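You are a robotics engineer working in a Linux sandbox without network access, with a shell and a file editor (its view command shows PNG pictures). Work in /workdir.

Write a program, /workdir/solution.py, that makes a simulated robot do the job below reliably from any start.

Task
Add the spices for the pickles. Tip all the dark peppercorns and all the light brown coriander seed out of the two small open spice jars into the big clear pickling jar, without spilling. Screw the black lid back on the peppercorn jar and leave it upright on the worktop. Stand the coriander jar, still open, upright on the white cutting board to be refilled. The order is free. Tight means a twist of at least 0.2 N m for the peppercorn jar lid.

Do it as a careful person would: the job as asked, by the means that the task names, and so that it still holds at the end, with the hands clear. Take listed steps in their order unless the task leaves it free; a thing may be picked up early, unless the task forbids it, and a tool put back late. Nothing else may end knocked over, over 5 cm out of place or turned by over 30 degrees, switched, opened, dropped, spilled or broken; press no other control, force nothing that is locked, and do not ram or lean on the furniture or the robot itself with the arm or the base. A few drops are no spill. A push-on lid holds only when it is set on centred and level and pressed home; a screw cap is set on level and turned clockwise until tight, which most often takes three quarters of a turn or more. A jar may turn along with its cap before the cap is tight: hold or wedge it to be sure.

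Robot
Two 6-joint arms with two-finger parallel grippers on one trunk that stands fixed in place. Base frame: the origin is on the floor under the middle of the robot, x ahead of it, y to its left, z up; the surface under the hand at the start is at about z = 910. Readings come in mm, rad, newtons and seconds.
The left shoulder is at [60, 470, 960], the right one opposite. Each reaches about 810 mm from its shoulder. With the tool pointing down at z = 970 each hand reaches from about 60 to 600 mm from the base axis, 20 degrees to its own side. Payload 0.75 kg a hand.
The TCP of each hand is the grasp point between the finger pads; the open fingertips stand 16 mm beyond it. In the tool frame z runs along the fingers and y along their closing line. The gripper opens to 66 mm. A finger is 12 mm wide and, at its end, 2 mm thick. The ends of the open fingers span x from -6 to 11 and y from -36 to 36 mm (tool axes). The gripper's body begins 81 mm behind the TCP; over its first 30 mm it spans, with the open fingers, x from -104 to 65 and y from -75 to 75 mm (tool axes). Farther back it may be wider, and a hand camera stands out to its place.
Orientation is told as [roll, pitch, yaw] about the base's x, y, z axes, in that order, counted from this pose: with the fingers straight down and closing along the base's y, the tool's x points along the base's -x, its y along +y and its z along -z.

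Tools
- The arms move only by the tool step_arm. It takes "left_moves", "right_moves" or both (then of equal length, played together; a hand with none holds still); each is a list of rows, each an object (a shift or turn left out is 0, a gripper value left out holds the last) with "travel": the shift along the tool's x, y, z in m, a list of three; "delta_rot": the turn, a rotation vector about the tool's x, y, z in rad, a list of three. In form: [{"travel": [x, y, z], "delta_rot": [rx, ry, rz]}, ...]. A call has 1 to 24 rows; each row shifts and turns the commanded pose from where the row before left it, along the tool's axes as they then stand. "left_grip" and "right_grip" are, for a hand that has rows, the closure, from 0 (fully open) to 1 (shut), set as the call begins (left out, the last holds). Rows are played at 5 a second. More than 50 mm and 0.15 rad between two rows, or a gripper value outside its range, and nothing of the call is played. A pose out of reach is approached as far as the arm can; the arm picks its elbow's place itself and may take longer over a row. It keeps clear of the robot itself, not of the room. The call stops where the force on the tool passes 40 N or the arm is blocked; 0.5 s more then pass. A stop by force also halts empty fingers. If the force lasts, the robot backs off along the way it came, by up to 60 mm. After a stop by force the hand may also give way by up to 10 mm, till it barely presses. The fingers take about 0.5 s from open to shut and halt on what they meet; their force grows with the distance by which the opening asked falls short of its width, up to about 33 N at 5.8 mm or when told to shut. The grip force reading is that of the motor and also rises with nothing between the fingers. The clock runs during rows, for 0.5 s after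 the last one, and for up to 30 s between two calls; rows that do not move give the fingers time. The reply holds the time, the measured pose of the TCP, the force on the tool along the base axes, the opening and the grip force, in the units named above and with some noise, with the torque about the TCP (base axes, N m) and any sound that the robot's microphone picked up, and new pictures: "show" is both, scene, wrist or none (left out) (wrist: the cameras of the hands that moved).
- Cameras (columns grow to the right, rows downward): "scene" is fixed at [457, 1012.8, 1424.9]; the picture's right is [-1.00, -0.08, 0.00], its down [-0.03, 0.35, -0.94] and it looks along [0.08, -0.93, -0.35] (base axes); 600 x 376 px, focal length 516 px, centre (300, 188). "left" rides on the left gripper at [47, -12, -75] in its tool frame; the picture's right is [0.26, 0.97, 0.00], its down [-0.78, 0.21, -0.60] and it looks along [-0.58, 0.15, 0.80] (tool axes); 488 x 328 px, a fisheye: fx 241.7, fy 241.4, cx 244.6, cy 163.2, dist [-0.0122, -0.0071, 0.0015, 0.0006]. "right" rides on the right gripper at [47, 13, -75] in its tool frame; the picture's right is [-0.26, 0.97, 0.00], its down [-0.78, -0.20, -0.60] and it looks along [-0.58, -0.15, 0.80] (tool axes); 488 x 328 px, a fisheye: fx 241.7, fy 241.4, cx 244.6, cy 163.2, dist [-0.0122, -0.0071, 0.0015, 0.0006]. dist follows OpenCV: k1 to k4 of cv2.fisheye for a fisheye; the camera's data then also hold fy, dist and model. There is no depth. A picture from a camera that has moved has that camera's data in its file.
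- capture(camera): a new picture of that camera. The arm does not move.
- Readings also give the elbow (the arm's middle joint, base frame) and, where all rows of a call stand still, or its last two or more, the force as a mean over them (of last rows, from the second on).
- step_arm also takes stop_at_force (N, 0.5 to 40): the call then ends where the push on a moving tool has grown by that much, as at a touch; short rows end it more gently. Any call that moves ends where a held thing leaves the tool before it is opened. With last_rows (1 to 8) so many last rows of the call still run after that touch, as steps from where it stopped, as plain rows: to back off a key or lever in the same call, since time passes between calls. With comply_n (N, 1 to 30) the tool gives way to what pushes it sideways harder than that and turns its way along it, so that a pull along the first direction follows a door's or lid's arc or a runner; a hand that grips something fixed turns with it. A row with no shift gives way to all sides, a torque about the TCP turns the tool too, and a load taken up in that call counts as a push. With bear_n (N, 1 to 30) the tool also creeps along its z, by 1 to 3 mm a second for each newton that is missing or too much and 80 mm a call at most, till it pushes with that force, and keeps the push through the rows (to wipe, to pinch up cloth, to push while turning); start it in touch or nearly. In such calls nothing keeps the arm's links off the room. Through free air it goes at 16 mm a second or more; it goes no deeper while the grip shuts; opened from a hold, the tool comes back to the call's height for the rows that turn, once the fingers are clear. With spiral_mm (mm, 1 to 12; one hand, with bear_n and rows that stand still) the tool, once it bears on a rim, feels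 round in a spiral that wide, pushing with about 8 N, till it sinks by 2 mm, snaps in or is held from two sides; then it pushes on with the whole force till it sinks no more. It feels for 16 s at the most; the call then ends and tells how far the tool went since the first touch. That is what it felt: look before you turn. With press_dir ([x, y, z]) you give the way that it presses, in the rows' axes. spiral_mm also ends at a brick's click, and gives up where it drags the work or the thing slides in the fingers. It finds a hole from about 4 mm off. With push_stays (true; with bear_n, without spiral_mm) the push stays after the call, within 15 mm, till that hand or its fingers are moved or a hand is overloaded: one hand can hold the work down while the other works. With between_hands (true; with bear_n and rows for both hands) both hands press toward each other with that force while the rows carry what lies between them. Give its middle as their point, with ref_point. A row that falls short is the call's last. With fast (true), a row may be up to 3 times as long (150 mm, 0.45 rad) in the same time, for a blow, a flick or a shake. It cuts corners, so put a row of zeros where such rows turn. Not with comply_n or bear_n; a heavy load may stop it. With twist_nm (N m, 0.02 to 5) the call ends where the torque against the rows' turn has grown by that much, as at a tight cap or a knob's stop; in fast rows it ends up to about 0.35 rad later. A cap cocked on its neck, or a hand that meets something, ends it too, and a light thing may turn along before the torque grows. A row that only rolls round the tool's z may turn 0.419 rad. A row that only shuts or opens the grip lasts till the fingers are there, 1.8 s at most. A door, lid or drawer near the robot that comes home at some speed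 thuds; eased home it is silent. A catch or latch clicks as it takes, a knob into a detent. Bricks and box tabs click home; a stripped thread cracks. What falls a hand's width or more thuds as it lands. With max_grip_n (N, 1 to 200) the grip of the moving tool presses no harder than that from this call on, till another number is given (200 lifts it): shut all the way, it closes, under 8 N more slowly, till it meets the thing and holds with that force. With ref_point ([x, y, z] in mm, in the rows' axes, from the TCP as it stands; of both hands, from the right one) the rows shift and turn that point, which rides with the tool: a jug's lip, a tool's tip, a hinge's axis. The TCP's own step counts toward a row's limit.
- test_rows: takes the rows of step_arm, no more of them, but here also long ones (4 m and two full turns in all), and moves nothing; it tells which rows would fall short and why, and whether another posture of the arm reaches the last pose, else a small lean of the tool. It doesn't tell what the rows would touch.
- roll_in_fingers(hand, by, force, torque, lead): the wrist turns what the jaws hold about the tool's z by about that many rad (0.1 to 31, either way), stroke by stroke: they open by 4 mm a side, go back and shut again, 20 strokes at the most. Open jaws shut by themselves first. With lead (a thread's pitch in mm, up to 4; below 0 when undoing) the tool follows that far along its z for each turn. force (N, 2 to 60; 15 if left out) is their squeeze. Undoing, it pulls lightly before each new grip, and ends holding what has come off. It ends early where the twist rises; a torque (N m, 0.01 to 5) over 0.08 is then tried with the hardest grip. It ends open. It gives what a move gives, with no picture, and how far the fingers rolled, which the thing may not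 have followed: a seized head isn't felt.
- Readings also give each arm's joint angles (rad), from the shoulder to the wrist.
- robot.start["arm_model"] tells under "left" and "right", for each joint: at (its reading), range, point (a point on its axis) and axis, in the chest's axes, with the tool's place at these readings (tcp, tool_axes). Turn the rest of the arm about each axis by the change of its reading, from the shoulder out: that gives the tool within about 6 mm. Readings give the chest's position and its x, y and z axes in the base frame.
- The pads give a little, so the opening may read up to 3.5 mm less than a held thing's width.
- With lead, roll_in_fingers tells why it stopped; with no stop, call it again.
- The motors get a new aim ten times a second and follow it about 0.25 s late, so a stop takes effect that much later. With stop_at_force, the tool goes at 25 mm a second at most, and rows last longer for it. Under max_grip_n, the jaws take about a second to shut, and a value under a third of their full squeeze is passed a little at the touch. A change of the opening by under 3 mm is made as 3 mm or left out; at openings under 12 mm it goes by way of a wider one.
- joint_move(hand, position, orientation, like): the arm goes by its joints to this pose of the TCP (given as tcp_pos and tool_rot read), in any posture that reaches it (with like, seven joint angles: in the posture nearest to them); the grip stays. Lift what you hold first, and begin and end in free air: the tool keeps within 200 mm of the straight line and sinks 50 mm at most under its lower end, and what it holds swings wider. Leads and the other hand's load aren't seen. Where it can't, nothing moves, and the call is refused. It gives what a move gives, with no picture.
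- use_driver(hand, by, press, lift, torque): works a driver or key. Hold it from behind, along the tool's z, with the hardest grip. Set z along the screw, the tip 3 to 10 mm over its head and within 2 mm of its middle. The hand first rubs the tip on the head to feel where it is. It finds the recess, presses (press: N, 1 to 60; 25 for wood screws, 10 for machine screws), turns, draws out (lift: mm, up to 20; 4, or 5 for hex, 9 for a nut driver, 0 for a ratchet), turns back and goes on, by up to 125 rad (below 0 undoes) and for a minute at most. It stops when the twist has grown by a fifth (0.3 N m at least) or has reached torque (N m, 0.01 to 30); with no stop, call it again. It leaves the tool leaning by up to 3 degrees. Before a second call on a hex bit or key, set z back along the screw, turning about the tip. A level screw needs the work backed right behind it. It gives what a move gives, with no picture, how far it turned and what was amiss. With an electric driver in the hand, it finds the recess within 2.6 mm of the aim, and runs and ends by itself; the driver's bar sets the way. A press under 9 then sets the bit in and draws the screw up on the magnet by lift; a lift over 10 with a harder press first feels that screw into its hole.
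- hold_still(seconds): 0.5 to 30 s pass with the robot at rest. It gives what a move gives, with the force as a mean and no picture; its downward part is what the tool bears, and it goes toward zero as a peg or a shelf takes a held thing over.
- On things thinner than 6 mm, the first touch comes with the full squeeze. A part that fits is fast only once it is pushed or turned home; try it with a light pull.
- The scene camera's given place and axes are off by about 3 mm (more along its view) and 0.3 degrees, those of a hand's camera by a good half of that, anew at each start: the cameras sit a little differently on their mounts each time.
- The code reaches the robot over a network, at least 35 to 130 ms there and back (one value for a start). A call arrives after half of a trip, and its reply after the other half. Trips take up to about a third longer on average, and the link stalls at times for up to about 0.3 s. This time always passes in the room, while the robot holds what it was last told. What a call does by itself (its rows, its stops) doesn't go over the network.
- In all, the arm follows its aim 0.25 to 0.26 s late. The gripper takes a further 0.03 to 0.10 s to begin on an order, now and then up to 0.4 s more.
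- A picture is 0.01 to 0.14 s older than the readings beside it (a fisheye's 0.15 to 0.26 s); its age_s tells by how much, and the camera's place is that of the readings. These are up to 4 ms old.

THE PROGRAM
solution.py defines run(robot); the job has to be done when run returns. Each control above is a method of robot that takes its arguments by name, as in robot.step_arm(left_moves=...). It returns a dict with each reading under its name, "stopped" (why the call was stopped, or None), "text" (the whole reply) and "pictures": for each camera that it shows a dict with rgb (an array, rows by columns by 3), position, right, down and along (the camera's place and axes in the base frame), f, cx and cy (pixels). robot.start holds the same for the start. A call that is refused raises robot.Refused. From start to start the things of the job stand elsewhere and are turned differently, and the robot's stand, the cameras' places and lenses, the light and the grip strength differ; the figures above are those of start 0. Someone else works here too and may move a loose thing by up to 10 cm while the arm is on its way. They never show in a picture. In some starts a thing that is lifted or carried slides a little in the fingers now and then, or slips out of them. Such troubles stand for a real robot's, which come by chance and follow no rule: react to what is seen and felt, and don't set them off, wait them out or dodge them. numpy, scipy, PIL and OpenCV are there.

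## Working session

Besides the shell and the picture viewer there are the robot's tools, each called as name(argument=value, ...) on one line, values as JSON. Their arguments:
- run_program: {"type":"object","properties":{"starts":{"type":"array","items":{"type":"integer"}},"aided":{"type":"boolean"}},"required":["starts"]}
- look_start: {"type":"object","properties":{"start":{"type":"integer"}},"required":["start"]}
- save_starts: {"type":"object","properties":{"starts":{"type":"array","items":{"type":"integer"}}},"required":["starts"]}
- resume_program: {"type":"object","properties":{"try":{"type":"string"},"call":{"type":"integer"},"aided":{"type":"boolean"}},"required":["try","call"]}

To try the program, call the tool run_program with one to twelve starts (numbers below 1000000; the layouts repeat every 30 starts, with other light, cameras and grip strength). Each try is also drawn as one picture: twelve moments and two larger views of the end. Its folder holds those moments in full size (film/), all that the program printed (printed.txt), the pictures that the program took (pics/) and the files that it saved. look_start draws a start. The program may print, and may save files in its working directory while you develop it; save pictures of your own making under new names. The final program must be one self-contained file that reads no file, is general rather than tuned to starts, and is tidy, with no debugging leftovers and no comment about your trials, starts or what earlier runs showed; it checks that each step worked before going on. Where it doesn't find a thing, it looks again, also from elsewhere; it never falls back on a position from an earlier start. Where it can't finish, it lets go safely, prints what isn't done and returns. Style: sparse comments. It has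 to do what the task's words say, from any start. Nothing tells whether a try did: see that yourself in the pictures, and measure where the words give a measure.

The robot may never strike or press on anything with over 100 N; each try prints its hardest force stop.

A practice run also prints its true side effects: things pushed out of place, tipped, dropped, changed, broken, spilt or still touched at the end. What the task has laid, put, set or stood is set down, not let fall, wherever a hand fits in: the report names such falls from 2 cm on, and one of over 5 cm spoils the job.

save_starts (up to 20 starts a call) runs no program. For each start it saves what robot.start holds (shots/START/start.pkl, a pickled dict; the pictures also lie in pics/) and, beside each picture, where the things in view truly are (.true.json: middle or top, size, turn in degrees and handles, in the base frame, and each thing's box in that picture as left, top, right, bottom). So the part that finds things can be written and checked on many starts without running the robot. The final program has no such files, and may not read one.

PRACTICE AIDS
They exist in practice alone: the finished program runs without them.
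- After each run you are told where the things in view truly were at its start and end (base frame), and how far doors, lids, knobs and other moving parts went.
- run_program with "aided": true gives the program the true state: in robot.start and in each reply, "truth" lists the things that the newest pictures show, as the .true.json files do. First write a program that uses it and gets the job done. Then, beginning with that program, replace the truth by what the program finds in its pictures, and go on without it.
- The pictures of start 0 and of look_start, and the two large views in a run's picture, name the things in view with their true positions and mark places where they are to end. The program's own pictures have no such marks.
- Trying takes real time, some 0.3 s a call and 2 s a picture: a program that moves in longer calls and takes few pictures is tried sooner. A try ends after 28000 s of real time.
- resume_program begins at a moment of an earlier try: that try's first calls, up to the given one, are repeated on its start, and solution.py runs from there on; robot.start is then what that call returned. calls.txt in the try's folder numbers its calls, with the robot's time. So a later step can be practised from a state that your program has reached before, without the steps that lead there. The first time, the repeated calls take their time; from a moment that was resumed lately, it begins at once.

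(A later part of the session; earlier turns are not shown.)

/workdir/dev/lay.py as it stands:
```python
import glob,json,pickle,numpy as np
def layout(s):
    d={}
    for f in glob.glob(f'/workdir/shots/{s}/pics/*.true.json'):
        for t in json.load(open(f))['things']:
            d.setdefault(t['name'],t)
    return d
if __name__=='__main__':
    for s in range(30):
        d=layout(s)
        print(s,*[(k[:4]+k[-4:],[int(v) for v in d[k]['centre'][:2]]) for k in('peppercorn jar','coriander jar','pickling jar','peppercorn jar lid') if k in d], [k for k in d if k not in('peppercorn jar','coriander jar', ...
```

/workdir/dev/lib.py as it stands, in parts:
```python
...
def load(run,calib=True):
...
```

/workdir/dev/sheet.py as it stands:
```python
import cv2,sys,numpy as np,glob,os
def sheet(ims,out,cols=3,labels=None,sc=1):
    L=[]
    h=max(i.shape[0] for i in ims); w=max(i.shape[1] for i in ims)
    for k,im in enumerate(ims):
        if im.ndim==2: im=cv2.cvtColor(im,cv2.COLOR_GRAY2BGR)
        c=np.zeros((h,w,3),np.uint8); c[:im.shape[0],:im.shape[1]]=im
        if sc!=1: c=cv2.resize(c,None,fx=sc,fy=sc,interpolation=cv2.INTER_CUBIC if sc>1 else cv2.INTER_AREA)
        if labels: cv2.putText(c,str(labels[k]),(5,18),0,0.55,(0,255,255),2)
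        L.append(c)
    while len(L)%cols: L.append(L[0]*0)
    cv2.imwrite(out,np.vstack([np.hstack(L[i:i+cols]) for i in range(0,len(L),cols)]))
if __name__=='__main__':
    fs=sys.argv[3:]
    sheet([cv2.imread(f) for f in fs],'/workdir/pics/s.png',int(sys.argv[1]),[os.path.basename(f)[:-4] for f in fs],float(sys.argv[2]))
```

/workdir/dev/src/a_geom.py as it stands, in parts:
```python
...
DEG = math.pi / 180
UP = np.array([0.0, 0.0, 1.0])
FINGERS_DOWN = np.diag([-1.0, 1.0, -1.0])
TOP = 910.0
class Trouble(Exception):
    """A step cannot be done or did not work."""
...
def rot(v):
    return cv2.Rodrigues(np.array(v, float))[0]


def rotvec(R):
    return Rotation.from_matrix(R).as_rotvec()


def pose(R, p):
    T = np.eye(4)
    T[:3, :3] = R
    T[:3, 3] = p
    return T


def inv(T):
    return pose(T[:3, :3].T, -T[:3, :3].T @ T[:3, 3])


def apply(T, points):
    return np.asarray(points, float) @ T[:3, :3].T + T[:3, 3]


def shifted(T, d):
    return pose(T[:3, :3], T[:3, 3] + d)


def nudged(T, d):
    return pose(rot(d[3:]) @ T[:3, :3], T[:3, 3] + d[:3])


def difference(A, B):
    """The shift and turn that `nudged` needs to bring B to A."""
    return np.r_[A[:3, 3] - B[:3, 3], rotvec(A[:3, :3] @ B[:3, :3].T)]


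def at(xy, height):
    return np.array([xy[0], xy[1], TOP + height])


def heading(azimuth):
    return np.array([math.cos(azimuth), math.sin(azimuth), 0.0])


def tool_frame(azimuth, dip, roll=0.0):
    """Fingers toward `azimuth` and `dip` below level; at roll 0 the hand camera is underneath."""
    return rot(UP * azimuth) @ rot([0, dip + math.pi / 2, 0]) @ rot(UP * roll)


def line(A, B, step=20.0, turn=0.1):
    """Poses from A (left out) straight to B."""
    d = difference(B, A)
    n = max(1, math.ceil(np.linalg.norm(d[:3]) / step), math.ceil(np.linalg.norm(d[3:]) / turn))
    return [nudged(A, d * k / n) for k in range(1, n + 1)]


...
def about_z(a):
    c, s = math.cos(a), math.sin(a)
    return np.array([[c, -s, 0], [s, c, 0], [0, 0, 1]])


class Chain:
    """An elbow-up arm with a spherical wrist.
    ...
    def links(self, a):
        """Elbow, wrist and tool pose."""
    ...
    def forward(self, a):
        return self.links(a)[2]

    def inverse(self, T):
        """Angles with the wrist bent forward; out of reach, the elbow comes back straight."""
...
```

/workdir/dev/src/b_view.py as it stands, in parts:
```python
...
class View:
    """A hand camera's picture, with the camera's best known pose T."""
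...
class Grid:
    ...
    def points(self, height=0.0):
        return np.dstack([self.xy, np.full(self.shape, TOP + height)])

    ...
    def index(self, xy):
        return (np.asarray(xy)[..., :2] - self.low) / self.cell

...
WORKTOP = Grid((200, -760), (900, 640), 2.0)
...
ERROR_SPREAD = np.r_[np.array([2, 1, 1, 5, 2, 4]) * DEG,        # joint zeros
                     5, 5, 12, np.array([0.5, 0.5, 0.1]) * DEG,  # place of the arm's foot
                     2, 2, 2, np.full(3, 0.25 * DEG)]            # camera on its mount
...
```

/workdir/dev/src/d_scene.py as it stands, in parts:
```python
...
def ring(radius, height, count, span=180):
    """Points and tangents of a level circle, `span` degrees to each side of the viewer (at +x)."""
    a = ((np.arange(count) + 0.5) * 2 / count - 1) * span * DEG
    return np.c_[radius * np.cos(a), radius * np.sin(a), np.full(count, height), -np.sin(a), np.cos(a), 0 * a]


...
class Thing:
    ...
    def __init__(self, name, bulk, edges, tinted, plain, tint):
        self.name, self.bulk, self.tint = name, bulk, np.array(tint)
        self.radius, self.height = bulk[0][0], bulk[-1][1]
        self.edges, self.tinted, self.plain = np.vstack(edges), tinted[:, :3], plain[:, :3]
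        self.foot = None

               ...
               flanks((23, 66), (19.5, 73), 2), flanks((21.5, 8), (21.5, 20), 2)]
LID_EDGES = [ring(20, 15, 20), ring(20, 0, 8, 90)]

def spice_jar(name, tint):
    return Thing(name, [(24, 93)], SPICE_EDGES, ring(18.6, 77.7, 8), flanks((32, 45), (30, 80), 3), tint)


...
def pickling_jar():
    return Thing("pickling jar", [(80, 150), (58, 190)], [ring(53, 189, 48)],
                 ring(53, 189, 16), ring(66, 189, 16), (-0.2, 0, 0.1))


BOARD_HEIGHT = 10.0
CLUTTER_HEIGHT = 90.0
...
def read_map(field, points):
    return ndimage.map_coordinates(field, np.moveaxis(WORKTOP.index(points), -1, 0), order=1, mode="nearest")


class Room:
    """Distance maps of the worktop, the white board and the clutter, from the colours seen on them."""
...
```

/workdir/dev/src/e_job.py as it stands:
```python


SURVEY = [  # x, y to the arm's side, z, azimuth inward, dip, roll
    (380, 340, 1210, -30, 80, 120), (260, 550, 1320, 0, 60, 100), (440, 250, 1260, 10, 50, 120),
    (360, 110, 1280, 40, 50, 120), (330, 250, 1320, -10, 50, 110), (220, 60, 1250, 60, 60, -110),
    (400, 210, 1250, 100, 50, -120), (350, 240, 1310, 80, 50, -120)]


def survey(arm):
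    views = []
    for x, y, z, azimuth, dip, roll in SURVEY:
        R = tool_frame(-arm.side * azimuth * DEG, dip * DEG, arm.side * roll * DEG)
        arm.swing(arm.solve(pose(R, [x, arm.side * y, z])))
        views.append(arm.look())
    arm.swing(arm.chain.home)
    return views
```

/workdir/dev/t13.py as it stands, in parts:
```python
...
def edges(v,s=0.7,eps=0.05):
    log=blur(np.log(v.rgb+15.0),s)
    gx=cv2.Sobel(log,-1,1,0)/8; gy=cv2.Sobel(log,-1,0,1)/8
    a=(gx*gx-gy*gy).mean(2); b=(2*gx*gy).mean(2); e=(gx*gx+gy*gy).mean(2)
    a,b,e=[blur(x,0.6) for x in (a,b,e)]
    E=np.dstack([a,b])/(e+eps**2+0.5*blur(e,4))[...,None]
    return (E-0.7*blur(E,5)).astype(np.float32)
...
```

```bash
cd /workdir/dev; grep -rhi "reach" ../runs/0*/dbg.txt ../runs/0*/printed.txt 2>/dev/null | cut -c1-300 | sort | uniq | head -5
cat > src/c_arm.py <<'E'


# ---------------------------------------------------------------- one arm

DROOP = np.array([0, 13, -4, 0, 5, 0]) / 1000   # how far each joint rests from its aim, rad
STICK = np.array([2.5, 13, 6, 3, 4, 3]) / 1000  # and how far friction holds it back
HAND = np.array(                                # balls that cover the open hand: tool x, y, z, radius
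    [(x, side * y, z, radius) for side in (-1, 1) for x, y, z, radius in (
        (1, 35, 10, 6), (0, 39, -5, 7), (0, 46, -22, 13), (0, 53, -45, 21), (0, 51, -68, 22), (47, 12, -88, 18),
        (-15, 20, -97, 19), (15, 20, -97, 19), (-15, 58, -97, 20), (15, 58, -97, 20))]
    + [(-85, 0, -115, 32), (-50, 0, -120, 25), (0, 0, -130, 35), (0, 0, -165, 38), (0, 0, -200, 38)], float)


def sweep(first, last):
    """Even steps of the joints."""
    n = max(1, math.ceil(np.linalg.norm((last - first) * [16, 16, 12, 9, 9, 8])))
    return np.linspace(first, last, n + 1)[1:]


def backed(T, distance):
    return shifted(T, -distance * T[:3, 2])


class Arm:
    """One arm, steered in the corrected frame. `held` is its load's pose in the tool's frame."""

    def __init__(self, robot, name):
        start = robot.start
        self.robot, self.name = robot, name
        self.chain = Chain(start["arm_model"][name], np.array(start["chest position"]))
        self.side = float(np.sign(self.chain.shoulder[1]))
        self.error = np.zeros(len(ERROR_SPREAD))
        self.window = self.load = self.held = None
        self.note(start)
        self.forget_aim()
        picture = start["pictures"][name]
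        u, _, vt = np.linalg.svd(np.column_stack([picture[k] for k in ("right", "down", "along")]))
        self.mount = inv(self.read) @ pose(u @ vt, picture["position"])

    def note(self, reply):
        self.reply = reply
        turn = Rotation.from_euler("xyz", reply[self.name + "_tool_rot"]).as_matrix()
        self.read = pose(turn @ FINGERS_DOWN, reply[self.name + "_tcp_pos"])
        self.angles = self.chain.inverse(self.read)
        self.width = reply[self.name + "_gripper_width"]

    def foot(self, error):
        R = rot(error[9:12])
        return pose(R, self.chain.shoulder - R @ self.chain.shoulder + error[6:9])

    def tool(self, angles=None, error=None):
        """Where the tool truly is when the motors read these angles."""
        angles = self.angles if angles is None else angles
        error = self.error if error is None else error
        return self.foot(error) @ self.chain.forward(angles + error[:6])

    def camera(self, angles, error=None):
        error = self.error if error is None else error
        return self.tool(angles, error) @ nudged(self.mount, error[12:])

    def solve(self, T):
        """The motor angles that put the tool truly at T."""
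        return self.chain.inverse(inv(self.foot(self.error)) @ T) - self.error[:6]

    def bearing(self, point):
        return math.atan2(point[1] - self.chain.shoulder[1], point[0] - self.chain.shoulder[0])

    def distance(self, point):
        return float(np.linalg.norm((point - self.chain.shoulder)[:2]))

    def slack(self, path):
        """How far, in hundredths of a rad, a path keeps from joint limits, a straight arm and a straight wrist."""
        path = np.array(path)
        if len(path) > 1 and np.abs(np.diff(path, axis=0)).max() > 1.2:
            return -100.0
        true = path + self.error[:6]
        return 100 * min((path - self.chain.low).min(), (self.chain.high - path).min(),
                         true[:, 2].min() - 0.1, true[:, 4].min() - 0.12)

    def balls(self, angles):
        """Balls that cover the arm, the hand and its load: x, y, z, radius."""
        elbow, wrist, T = self.chain.links(angles + self.error[:6])
        limbs = np.vstack([np.linspace(self.chain.shoulder, elbow, 6)[2:-1], np.linspace(elbow, wrist, 7)[:-1]])
        balls = [np.c_[limbs, [55] * 4 + [40] * 5], np.c_[apply(T, HAND[:, :3]), HAND[:, 3]]]
        if self.load:
            radius = self.load.radius
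            core = np.outer(np.linspace(radius - 4, self.load.height - radius + 4, 3), UP)
            balls.append(np.c_[apply(T @ self.held, core), [radius] * 3])
        balls = np.vstack(balls)
        return np.c_[apply(self.foot(self.error), balls[:, :3]), balls[:, 3]]

    def forget_aim(self):
        """After the robot has steered by itself, carry on from where the tool stands."""
        self.goal, self.aim = self.angles, self.read
        self.way, self.trim = np.zeros(6), DROOP.copy()

    def rows(self, path):
        """Rows through these motor angles, each aimed past its goal by the joints' friction."""
        if self.slack([self.goal, *path]) < -10:
            raise Trouble(f"the {self.name} arm cannot reach where it is to go")
        rows = []
        for angles in path:
            change = angles - self.goal
            self.way = np.where(np.abs(change) > 4e-4, np.sign(change), self.way)
            self.goal = angles
            for T in line(self.aim, self.chain.forward(angles - DROOP + self.way * STICK + self.trim), 48, 0.145):
                step = inv(self.aim) @ T
                rows.append({"travel": (step[:3, 3] / 1000).tolist(), "delta_rot": rotvec(step[:3, :3]).tolist()})
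                self.aim = T
        return rows

    def feel(self, rows, **options):
        """Play rows that may be ended early; says whether they were."""
        for k in range(0, len(rows), 24):
            self.note(self.robot.step_arm(**{self.name + "_moves": rows[k:k + 24]}, **options))
            if self.reply["stopped"] or "out of reach" in self.reply["text"]:
                self.forget_aim()
                return True
        return False

    def play(self, rows, **options):
        if self.feel(rows, **options):
            raise Trouble(self.reply["stopped"] or f"the {self.name} arm fell short")
        if self.load and not self.grips(self.load):
            raise Trouble(f"the {self.load.name} has slipped out of the fingers")

    def follow(self, poses):
        self.play(self.rows([self.solve(T) for T in poses]))

    def move(self, T, step=20.0):
        self.follow(line(self.tool(self.goal), T, step))

    def settle(self, within=1.5):
        """Correct the aim until the tool stands at its goal."""
        goal = self.goal
        for _ in range(6):
            off = difference(self.tool(goal), self.tool())
            if np.linalg.norm(off[:3]) < within and np.linalg.norm(off[3:]) < within * 0.5 * DEG:
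                break
            miss = goal - self.angles
            miss = np.where(np.abs(miss) > within * np.array([0.6, 0.6, 0.8, 2, 2, 3]) / 1000, miss, 0)
            self.trim = np.clip(self.trim + miss, -0.06, 0.06)
            self.goal = goal - miss
            self.play(self.rows([goal]))

    def grips(self, thing):
        return -7 < self.width - 2 * thing.radius < 3

    def shut(self):
        self.play([{}] * 3, **{self.name + "_grip": 1.0})

    def open(self):
        self.load = None
        self.play([{}] * 3, **{self.name + "_grip": 0.0})

    def look(self):
        self.play([{}], show="wrist")
        return View(self.reply["pictures"][self.name], self, self.angles)
E
python3 - <<'E'
s=open('src/d_scene.py').read()
s=s.replace("LID_EDGES = [ring(20, 15, 20), ring(20, 0, 8, 90)]","LID_EDGES = [ring(20, 14, 20), ring(20, 0, 8, 90)]")
s=s.replace("[ring(53, 189, 48)],\n                 ring(53, 189, 16), ring(66, 189, 16)","[ring(53, 191, 48)],\n                 ring(53, 191, 16), ring(66, 191, 16)")
s+='''
    def support(self, points):
        """The points, set on the worktop or on the board."""
        return np.c_[points[:, :2], TOP + BOARD_HEIGHT * (read_map(self.to_board, points) == 0)]
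'''
open('src/d_scene.py','w').write(s)
E
git mv 2>/dev/null; mv src/e_job.py e_job_old.py
cat > src/e_plan.py <<'E'


# ---------------------------------------------------------------- planning

APPROACH = 70.0  # the straight way in to a grip
LIFT = 40.0
ENOUGH = 9.0     # margins are mm of clearance or hundredths of a rad of joint travel, whichever is less
AMPLE = 30.0


def grip(dip, height, beyond=0.0):
    """A standing thing's pose in the tool, with the point at `height` on its axis `beyond` the TCP."""
    return inv(backed(pose(tool_frame(0, dip * DEG), height * UP), beyond))


POURING_GRIPS = [grip(20, 52), grip(27, 52), grip(34, 52)]
HOLDING_GRIP = grip(5, 63, 5)
TURNING_GRIP = grip(90, 8, 11.5)
LID_GRIPS = [TURNING_GRIP, grip(104, 8.5, 11.5), grip(118, 9, 11.5), grip(70, 9, 11.5)]
SEATED = 85.5    # height of the lid's lower edge on the neck before it is turned
LOOK_ROLL, FULL_ROLL = 65, 170


def tipped(held, mouth, azimuth, roll):
    """The tool's pose with its jar rolled by so many degrees and the lip just short of the mouth's middle."""
    upright = -math.asin(held[2, 2])
    R = tool_frame(azimuth, np.interp(abs(roll), [0, 90, FULL_ROLL], [upright, 15 * DEG, 3 * DEG]), roll * DEG)
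    axis = R @ held[:3, 2]
    lip = R @ apply(held, 93 * UP) - 15 * (UP - axis * axis[2])
    height = np.interp(abs(roll), [0, LOOK_ROLL, 100, FULL_ROLL], [325, 285, 236, 240])
    return pose(R, at(mouth, height) - 20 * axis * [1, 1, 0] - lip)


class Planner:
    def __init__(self, arms, things):
        self.arms, self.things = arms, things
        self.room = None

    def other(self, arm):
        return self.arms[1 - self.arms.index(arm)]

    def gaps(self, balls, ignore=(), floor=False, beside=None):
        """For each row of balls, its least distance from the room, the things and the balls `beside`."""
        centres = balls[..., :3]
        solids = [(read_map(self.room.to_clutter, centres), TOP + CLUTTER_HEIGHT)]
        if floor:
            solids += [(0, TOP), (read_map(self.room.to_board, centres), TOP + BOARD_HEIGHT)]
        for thing in self.things:
            if thing.foot is not None and thing not in ignore and all(arm.load is not thing for arm in self.arms):
                away = np.linalg.norm(centres[..., :2] - thing.foot[:2], axis=-1)
                solids += [(away - radius, thing.foot[2] + height) for radius, height in thing.bulk]
        gaps = [np.hypot(np.maximum(out, 0), np.maximum(centres[..., 2] - top, 0)) for out, top in solids]
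        if beside is not None:
            gaps.append((np.linalg.norm(centres[..., None, :] - beside[:, :3], axis=-1) - beside[:, 3]).min(axis=-1))
        return (np.min(gaps, axis=0) - balls[..., 3]).min(axis=-1)

    def margin(self, arm, poses, ignore=(), beside=None):
        path = [arm.solve(T) for T in poses]
        slack = arm.slack(path)
        if slack < 0:
            return slack
        balls = np.array([arm.balls(angles) for angles in path])
        return min(slack, AMPLE, self.gaps(balls, ignore, beside=beside).min())

    def stance(self, arm, thing, foot, held, beside=None, step=10):
        """The best margin for gripping the thing at this foot, and the tool's pose for it."""
        options = []
        for turn in np.arange(-180, 180, step) * DEG:
            T = pose(about_z(arm.bearing(foot) + turn), foot) @ inv(held)
            margin = self.margin(arm, [backed(T, APPROACH), T, shifted(T, LIFT * UP)], [thing], beside)
            options.append((margin - abs(turn), margin, T))
        return max(options, key=lambda option: option[0])[1:]

    def best_grip(self, arm, thing, foot, grips, beside=None, step=10):
        """Margin, grip and tool pose; a later grip has to be clearly better than an earlier one."""
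        best = None
        for held in grips:
            margin, T = self.stance(arm, thing, foot, held, beside, step)
            if best is None or margin > best[0] + 3:
                best = margin, held, T
            if best[0] > 2 * ENOUGH:
                break
        return best

    def pouring(self, arm, held, jar):
        """The best margin for pouring into the jar, the tool's azimuth and the way to roll."""
        options = []
        for turn, way in itertools.product(np.arange(-1.2, 1.21, 0.1), (-1, 1)):
            azimuth = arm.bearing(jar.foot) + turn
            poses = [tipped(held, jar.foot, azimuth, way * roll) for roll in np.linspace(0, FULL_ROLL + 10, 9)]
            margin = self.margin(arm, poses, [thing for thing in self.things if thing is not jar])
            options.append((margin - 3 * abs(turn), margin, azimuth, way))
        return max(options)[1:]

    def stroke(self, arm, jar, foot, beside):
        """The longest clockwise run of headings through which the hand can turn a lid on the jar."""
        runs = [[]]
        for roll in np.arange(160, -161, -10) * DEG:
            turn = arm.bearing(foot) + roll
            T = pose(about_z(turn), foot + (SEATED - 3) * UP) @ inv(TURNING_GRIP)
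            balls = arm.balls(arm.solve(T))[None]
            if self.margin(arm, [shifted(T, 30 * UP), T], [jar]) > 1.5 * ENOUGH and self.gaps(
                    balls, self.things, beside=beside)[0] > 7:
                runs[-1].append(turn)
            else:
                runs.append([])
        return max(runs, key=len)

    def capping(self, turner, jar, foot):
        """The margin for one hand to hold the jar at this foot while the other turns its lid."""
        holder = self.other(turner)
        margin, T = self.stance(holder, jar, foot, HOLDING_GRIP, step=15)
        if margin < ENOUGH:
            return margin
        return min(margin, 1.5 * (len(self.stroke(turner, jar, foot, holder.balls(holder.solve(T)))) - 4))

    def spots(self, thing, near):
        """Free places on the worktop, the nearest to `near` first."""
        room = self.room
        feet = WORKTOP.points()[::10, ::10].reshape(-1, 3)
        free = (read_map(room.to_edge, feet) > 55) & (read_map(room.to_board, feet) > 50)
        free &= self.gaps(np.c_[feet, np.full(len(feet), thing.radius)][:, None], [thing]) > 45
        return sorted(feet[free], key=lambda foot: np.linalg.norm(foot - near))

    def board_spots(self):
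        feet = WORKTOP.points(BOARD_HEIGHT)[::4, ::4].reshape(-1, 3)
        inside = read_map(self.room.on_board, feet)
        return feet[np.argsort(-inside)[:np.sum(inside > 50)]]

    def viewpoints(self, arm, thing):
        """Tool poses that show the thing above the fingertips with nothing in between, the best first."""
        point = thing.foot + thing.edges[:, 2].mean() * UP
        other = self.other(arm)
        beside = other.balls(other.goal)
        options = []
        for turn, dip, far in itertools.product((0, -0.5, 0.5, -1, 1), (92, 78, 105, 65), (270, 330, 400)):
            R = tool_frame(arm.bearing(point) + turn, dip * DEG)
            eye = point - far * R @ [-0.7, 0, 0.714]
            T = pose(R, eye - R @ arm.mount[:3, 3])
            sight = np.c_[np.linspace(eye, point, 8)[:-1], np.linspace(5, thing.radius, 7)][None]
            margin = min(self.margin(arm, [T], beside=beside), 2 * ENOUGH + self.gaps(sight, [thing], beside=beside)[0])
            if margin > 2 * ENOUGH:
                options.append((margin - 6 * abs(turn) - 0.2 * abs(dip - 92) - 0.08 * far, T))
        return [T for _, T in sorted(options, key=lambda option: -option[0])]

    def exits(self, arm, angles):
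        """Straight ways up from these angles."""
        T = arm.tool(angles)
        ways = [[angles]]
        for rise, inward in itertools.product((60, 130, 210), (0, 0.7)):
            end = shifted(T, rise * (UP - inward * heading(angles[0])))
            ways.append([angles] + [arm.solve(P) for P in line(T, end, 30)])
        return [way for way in ways if len(way) == 1 or arm.slack(way[1:]) > 2]

    def route(self, arm, goal):
        """The shortest of some ways to these angles that keeps clear of everything and spills nothing."""
        paths = []
        for out, back in itertools.product(self.exits(arm, arm.goal), self.exits(arm, goal)):
            for vias in ([], [(out[-1] + back[-1]) / 2 - [0, 0.3, 0, 0, 0, 0]], [arm.chain.home]):
                stops = [out[-1], *vias, back[-1]]
                paths.append(np.vstack([out, *map(sweep, stops, stops[1:]), *back[-2::-1]]))
        other = self.other(arm)
        beside = other.balls(other.goal)
        best = -ENOUGH, None
        for path in sorted(paths, key=len):
            if arm.slack(path) < -10:
                continue
            tools = [arm.tool(angles) for angles in path]
            if arm.load and arm.load.full and min((T @ arm.held)[2, 2] for T in tools) < math.cos(35 * DEG):
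                continue
            balls = np.array([arm.balls(angles) for angles in path])
            gaps = self.gaps(balls, floor=True, beside=beside)
            gone = np.r_[0, np.cumsum(np.linalg.norm(np.diff(balls[..., :3], axis=0), axis=-1).max(axis=1))]
            need = np.minimum(AMPLE, np.minimum(gaps[0] + 0.12 * gone, gaps[-1] + 0.12 * (gone[-1] - gone)))
            spare = (gaps - need).min()
            if spare > best[0]:
                best = spare, path[1:]
            if spare > -3:
                break
        if best[1] is None:
            raise Trouble(f"the {arm.name} arm has no clear way")
        return best[1]
E
sed -i 's/^        self.foot = None$/        self.foot, self.full = None, False/' src/d_scene.py
cat > t21.py <<'E'
exec(open('lib.py').read())
from lay import layout
L,arms,V=load('015_start3'); R=Room(V,L[0][1]['specks'])
for a in arms: a.error=a.error*0
big=pickling_jar(); P=Planner(arms,[big]); P.room=R
a=arms[0]
for d in (450,550,650,700,725,745,760):
  big.foot=at(a.chain.shoulder+d*heading(-0.8),0)
  for g in POURING_GRIPS:
    m,az,w=P.pouring(a,g,big)
    Ts=[tipped(g,big.foot,az,w*r) for r in (0,30,65,85,100,120,140,160,170,180)]
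    print(d,round(m),round(az-a.bearing(big.foot),1),w,np.round([P.gaps(a.balls(a.solve(T))[None])[0] for T in Ts]),np.round([math.degrees(math.acos((T@g)[2,2])) for T in Ts]),round(a.slack([a.solve(T) for T in Ts])))
E
python3 t21.py | head -30
```

```text
-90 [ -54.7   29.1   64.1   -2.5   86.5 -113.8] left hand would fall short: row 1, 2 (row 1: joint 6 at its end (1 is at the shoulder); short by 86.0 mm and 1.431 rad; another posture of the arm reaches the last pose)
0 [-54.7  29.1  64.1  -2.5  86.5 156.2] every row is in reach
180 [-54.7  29.1  64.1  -2.5  86.5 -23.8] every row is in reach
90 [-54.7  29.1  64.1  -2.5  86.5  66.2] every row is in reach
450 12 -0.3 -1 [72. 52. 33. 16.  7. 23. 25. 16. 13. 12.] [  0.  28.  61.  80.  95. 114. 132. 149. 155. 157.] 17
450 7 0.3 1 [83. 56. 33. 14.  4. 20. 20. 10.  7.  7.] [  0.  27.  60.  79.  93. 111. 128. 143. 148. 150.] 17
450 1 -0.2 -1 [82. 56. 34. 13.  1. 17. 15.  5.  2.  1.] [  0.  26.  59.  77.  91. 108. 124. 137. 142. 143.] 2
550 12 -0.3 -1 [72. 52. 33. 16.  7. 23. 25. 16. 13. 12.] [  0.  28.  61.  80.  95. 114. 132. 149. 155. 157.] 18
550 7 0.3 1 [83. 56. 33. 14.  4. 20. 20. 10.  7.  7.] [  0.  27.  60.  79.  93. 111. 128. 143. 148. 150.] 18
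550 1 -0.2 -1 [82. 56. 34. 13.  1. 17. 15.  5.  2.  1.] [  0.  26.  59.  77.  91. 108. 124. 137. 142. 143.] 5
650 12 0.2 1 [72. 52. 33. 16.  7. 23. 25. 16. 13. 12.] [  0.  28.  61.  80.  95. 114. 132. 149. 155. 157.] 12
650 7 -0.2 -1 [83. 56. 33. 14.  4. 20. 20. 10.  7.  7.] [  0.  27.  60.  79.  93. 111. 128. 143. 148. 150.] 13
650 1 -0.2 -1 [82. 56. 34. 13.  1. 17. 15.  5.  2.  1.] [  0.  26.  59.  77.  91. 108. 124. 137. 142. 143.] 13
700 12 0.2 1 [72. 52. 33. 16.  7. 23. 25. 16. 13. 12.] [  0.  28.  61.  80.  95. 114. 132. 149. 155. 157.] 18
700 -10 0.0 1 [78. 55. 32. 14.  4. 20. 20. 10.  7.  7.] [  0.  27.  60.  79.  93. 111. 128. 143. 148. 150.] -10
700 -10 0.0 1 [65. 48. 29. 13.  1. 17. 15.  5.  2.  1.] [  0.  26.  59.  77.  91. 108. 124. 137. 142. 143.] -10
725 -10 0.0 1 [72. 49. 27. 13.  7. 22. 25. 16. 13. 12.] [  0.  28.  61.  80.  95. 114. 132. 149. 155. 157.] -10
725 -10 0.0 1 [67. 45. 23.  8.  2. 18. 21. 10.  7.  7.] [  0.  27.  60.  79.  93. 111. 128. 143. 148. 150.] -10
725 -10 0.0 1 [54. 37. 20.  4. -3. 13. 19.  6.  2.  1.] [  0.  26.  59.  77.  91. 108. 124. 137. 142. 143.] -10
745 -10 0.0 1 [70. 42. 23. 13.  6. 20. 34. 23. 19. 18.] [  0.  28.  61.  80.  95. 114. 132. 149. 155. 157.] -10
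745 -10 0.0 1 [59. 38. 21.  8.  2. 16. 31. 22. 17. 17.] [  0.  27.  60.  79.  93. 111. 128. 143. 148. 150.] -10
745 -10 0.0 1 [46. 30. 17.  4. -3. 11. 27. 20. 16. 15.] [  0.  26.  59.  77.  91. 108. 124. 137. 142. 143.] -10
760 -10 0.0 1 [64. 39. 22. 11.  6. 19. 33. 34. 28. 27.] [  0.  28.  61.  80.  95. 114. 132. 149. 155. 157.] -10
760 -10 0.0 1 [53. 32. 18.  7.  2. 15. 29. 31. 25. 24.] [  0.  27.  60.  79.  93. 111. 128. 143. 148. 150.] -10
760 -10 0.0 1 [43. 24. 15.  2. -3. 11. 26. 28. 23. 22.] [  0.  26.  59.  77.  91. 108. 124. 137. 142. 143.] -10
```

```bash
cd /workdir/dev; python3 - <<'E'
s=open('src/e_plan.py').read()
i=s.index('def tipped'); j=s.index('class Planner')
s=s[:i]+'''def tipped(held, mouth, azimuth, roll):
    """The tool's pose with its jar rolled by so many degrees and the lip just short of the mouth's middle."""
    R = tool_frame(azimuth, np.interp(abs(roll), [0, 120, FULL_ROLL], [10, 10, 3]) * DEG, roll * DEG)
    axis = R @ held[:3, 2]
    lip = R @ apply(held, 93 * UP) - 15 * (UP - axis * axis[2])
    short = np.interp(abs(roll), [0, LOOK_ROLL], [50, 0]) * heading(azimuth) + 18 * axis
    height = np.interp(abs(roll), [0, LOOK_ROLL, 100, 130, FULL_ROLL], [275, 275, 258, 260, 290])
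    return pose(R, at(mouth - short - lip, height))


'''+s[j:]
s=s.replace('''            margin = self.margin(arm, poses, [thing for thing in self.things if thing is not jar])
            options.append((margin - 3 * abs(turn), margin, azimuth, way))''','''            margin = arm.slack([arm.solve(T) for T in poses])
            options.append((min(margin, AMPLE) - 3 * abs(turn), margin, azimuth, way))''')
s=s.replace("LOOK_ROLL, FULL_ROLL = 65, 170","LOOK_ROLL, FULL_ROLL = 62, 170")
open('src/e_plan.py','w').write(s)
s=open('src/c_arm.py').read()
s=s.replace('''        balls = [np.c_[limbs, [55] * 4 + [40] * 5], np.c_[apply(T, HAND[:, :3]), HAND[:, 3]]]
        if self.load:
            radius = self.load.radius
            core = np.outer(np.linspace(radius - 4, self.load.height - radius + 4, 3), UP)
            balls.append(np.c_[apply(T @ self.held, core), [radius] * 3])
        balls = np.vstack(balls)
''','''        hand = HAND.copy()
        if self.load:
            radius, height = self.load.radius, self.load.height
            hand[:, 1] -= (33 - radius) * np.sign(hand[:, 1]) * (hand[:, 2] > -80)
            core = np.outer(np.linspace(radius - 4, height - radius + 4, 3), UP)
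            hand = np.vstack([hand, np.c_[apply(self.held, core), [radius] * 3]])
        balls = np.vstack([np.c_[limbs, [55] * 4 + [40] * 5], np.c_[apply(T, hand[:, :3]), hand[:, 3]]])
''')
open('src/c_arm.py','w').write(s)
s=open('t21.py').read()
s=s.replace("    m,az,w=","    a.load=spice_jar('x',GREEN); a.held=g\n    m,az,w=").replace("(450,550,650,700,725,745,760)","(450,650,720,730,740)").replace(",round(a.slack([a.solve(T) for T in Ts]))",",np.round([apply(T@g,93*UP)[2]-910 for T in Ts])")
open('t21.py','w').write(s)
E
python3 t21.py | head -30
```

```text
450 34 -0.4 -1 [29. 33. 31. 19. 14. 21. 22. 18. 17. 16.] [ 10.  31.  63.  82.  96. 114. 132. 149. 155. 157.] [315. 310. 292. 270. 254. 243. 240. 247. 253. 252.]
450 33 -0.4 -1 [30. 34. 31. 18. 13. 20. 17. 13. 13. 12.] [ 17.  33.  63.  81.  94. 111. 128. 143. 148. 150.] [314. 309. 292. 271. 255. 245. 242. 250. 255. 254.]
450 33 -0.4 -1 [32. 35. 29. 18. 12. 19. 13.  9.  8.  7.] [ 24.  36.  64.  80.  93. 108. 124. 137. 142. 143.] [312. 308. 292. 272. 256. 247. 245. 252. 258. 257.]
650 34 -0.4 -1 [29. 33. 31. 19. 14. 21. 22. 18. 17. 16.] [ 10.  31.  63.  82.  96. 114. 132. 149. 155. 157.] [315. 310. 292. 270. 254. 243. 240. 247. 253. 252.]
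650 34 -0.4 -1 [30. 34. 31. 18. 13. 20. 17. 13. 13. 12.] [ 17.  33.  63.  81.  94. 111. 128. 143. 148. 150.] [314. 309. 292. 271. 255. 245. 242. 250. 255. 254.]
650 35 -0.4 -1 [32. 35. 29. 18. 12. 19. 13.  9.  8.  7.] [ 24.  36.  64.  80.  93. 108. 124. 137. 142. 143.] [312. 308. 292. 272. 256. 247. 245. 252. 258. 257.]
720 22 -0.2 -1 [29. 33. 31. 19. 14. 21. 22. 18. 17. 16.] [ 10.  31.  63.  82.  96. 114. 132. 149. 155. 157.] [315. 310. 292. 270. 254. 243. 240. 247. 253. 252.]
720 10 -0.2 -1 [30. 34. 31. 18. 13. 20. 17. 13. 13. 12.] [ 17.  33.  63.  81.  94. 111. 128. 143. 148. 150.] [314. 309. 292. 271. 255. 245. 242. 250. 255. 254.]
720 -10 0.0 1 [32. 35. 28. 16. 11. 18. 13.  9.  8.  7.] [ 24.  36.  64.  80.  93. 108. 124. 137. 142. 143.] [312. 308. 292. 272. 256. 247. 245. 252. 258. 257.]
730 -1 0.1 1 [29. 33. 31. 19. 14. 21. 22. 18. 17. 16.] [ 10.  31.  63.  82.  96. 114. 132. 149. 155. 157.] [315. 310. 292. 270. 254. 243. 240. 247. 253. 252.]
730 -10 0.0 1 [30. 34. 26. 15. 10. 17. 19. 15. 14. 13.] [ 17.  33.  63.  81.  94. 111. 128. 143. 148. 150.] [314. 309. 292. 271. 255. 245. 242. 250. 255. 254.]
730 -10 0.0 1 [32. 35. 24. 12.  7. 15. 18. 13. 12. 11.] [ 24.  36.  64.  80.  93. 108. 124. 137. 142. 143.] [312. 308. 292. 272. 256. 247. 245. 252. 258. 257.]
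740 -10 0.0 1 [29. 33. 25. 15. 11. 18. 27. 22. 21. 21.] [ 10.  31.  63.  82.  96. 114. 132. 149. 155. 157.] [315. 310. 292. 270. 254. 243. 240. 247. 253. 252.]
740 -10 0.0 1 [30. 34. 23. 12.  8. 15. 25. 21. 20. 19.] [ 17.  33.  63.  81.  94. 111. 128. 143. 148. 150.] [314. 309. 292. 271. 255. 245. 242. 250. 255. 254.]
740 -10 0.0 1 [32. 35. 20.  9.  5. 12. 24. 20. 18. 18.] [ 24.  36.  64.  80.  93. 108. 124. 137. 142. 143.] [312. 308. 292. 272. 256. 247. 245. 252. 258. 257.]
```

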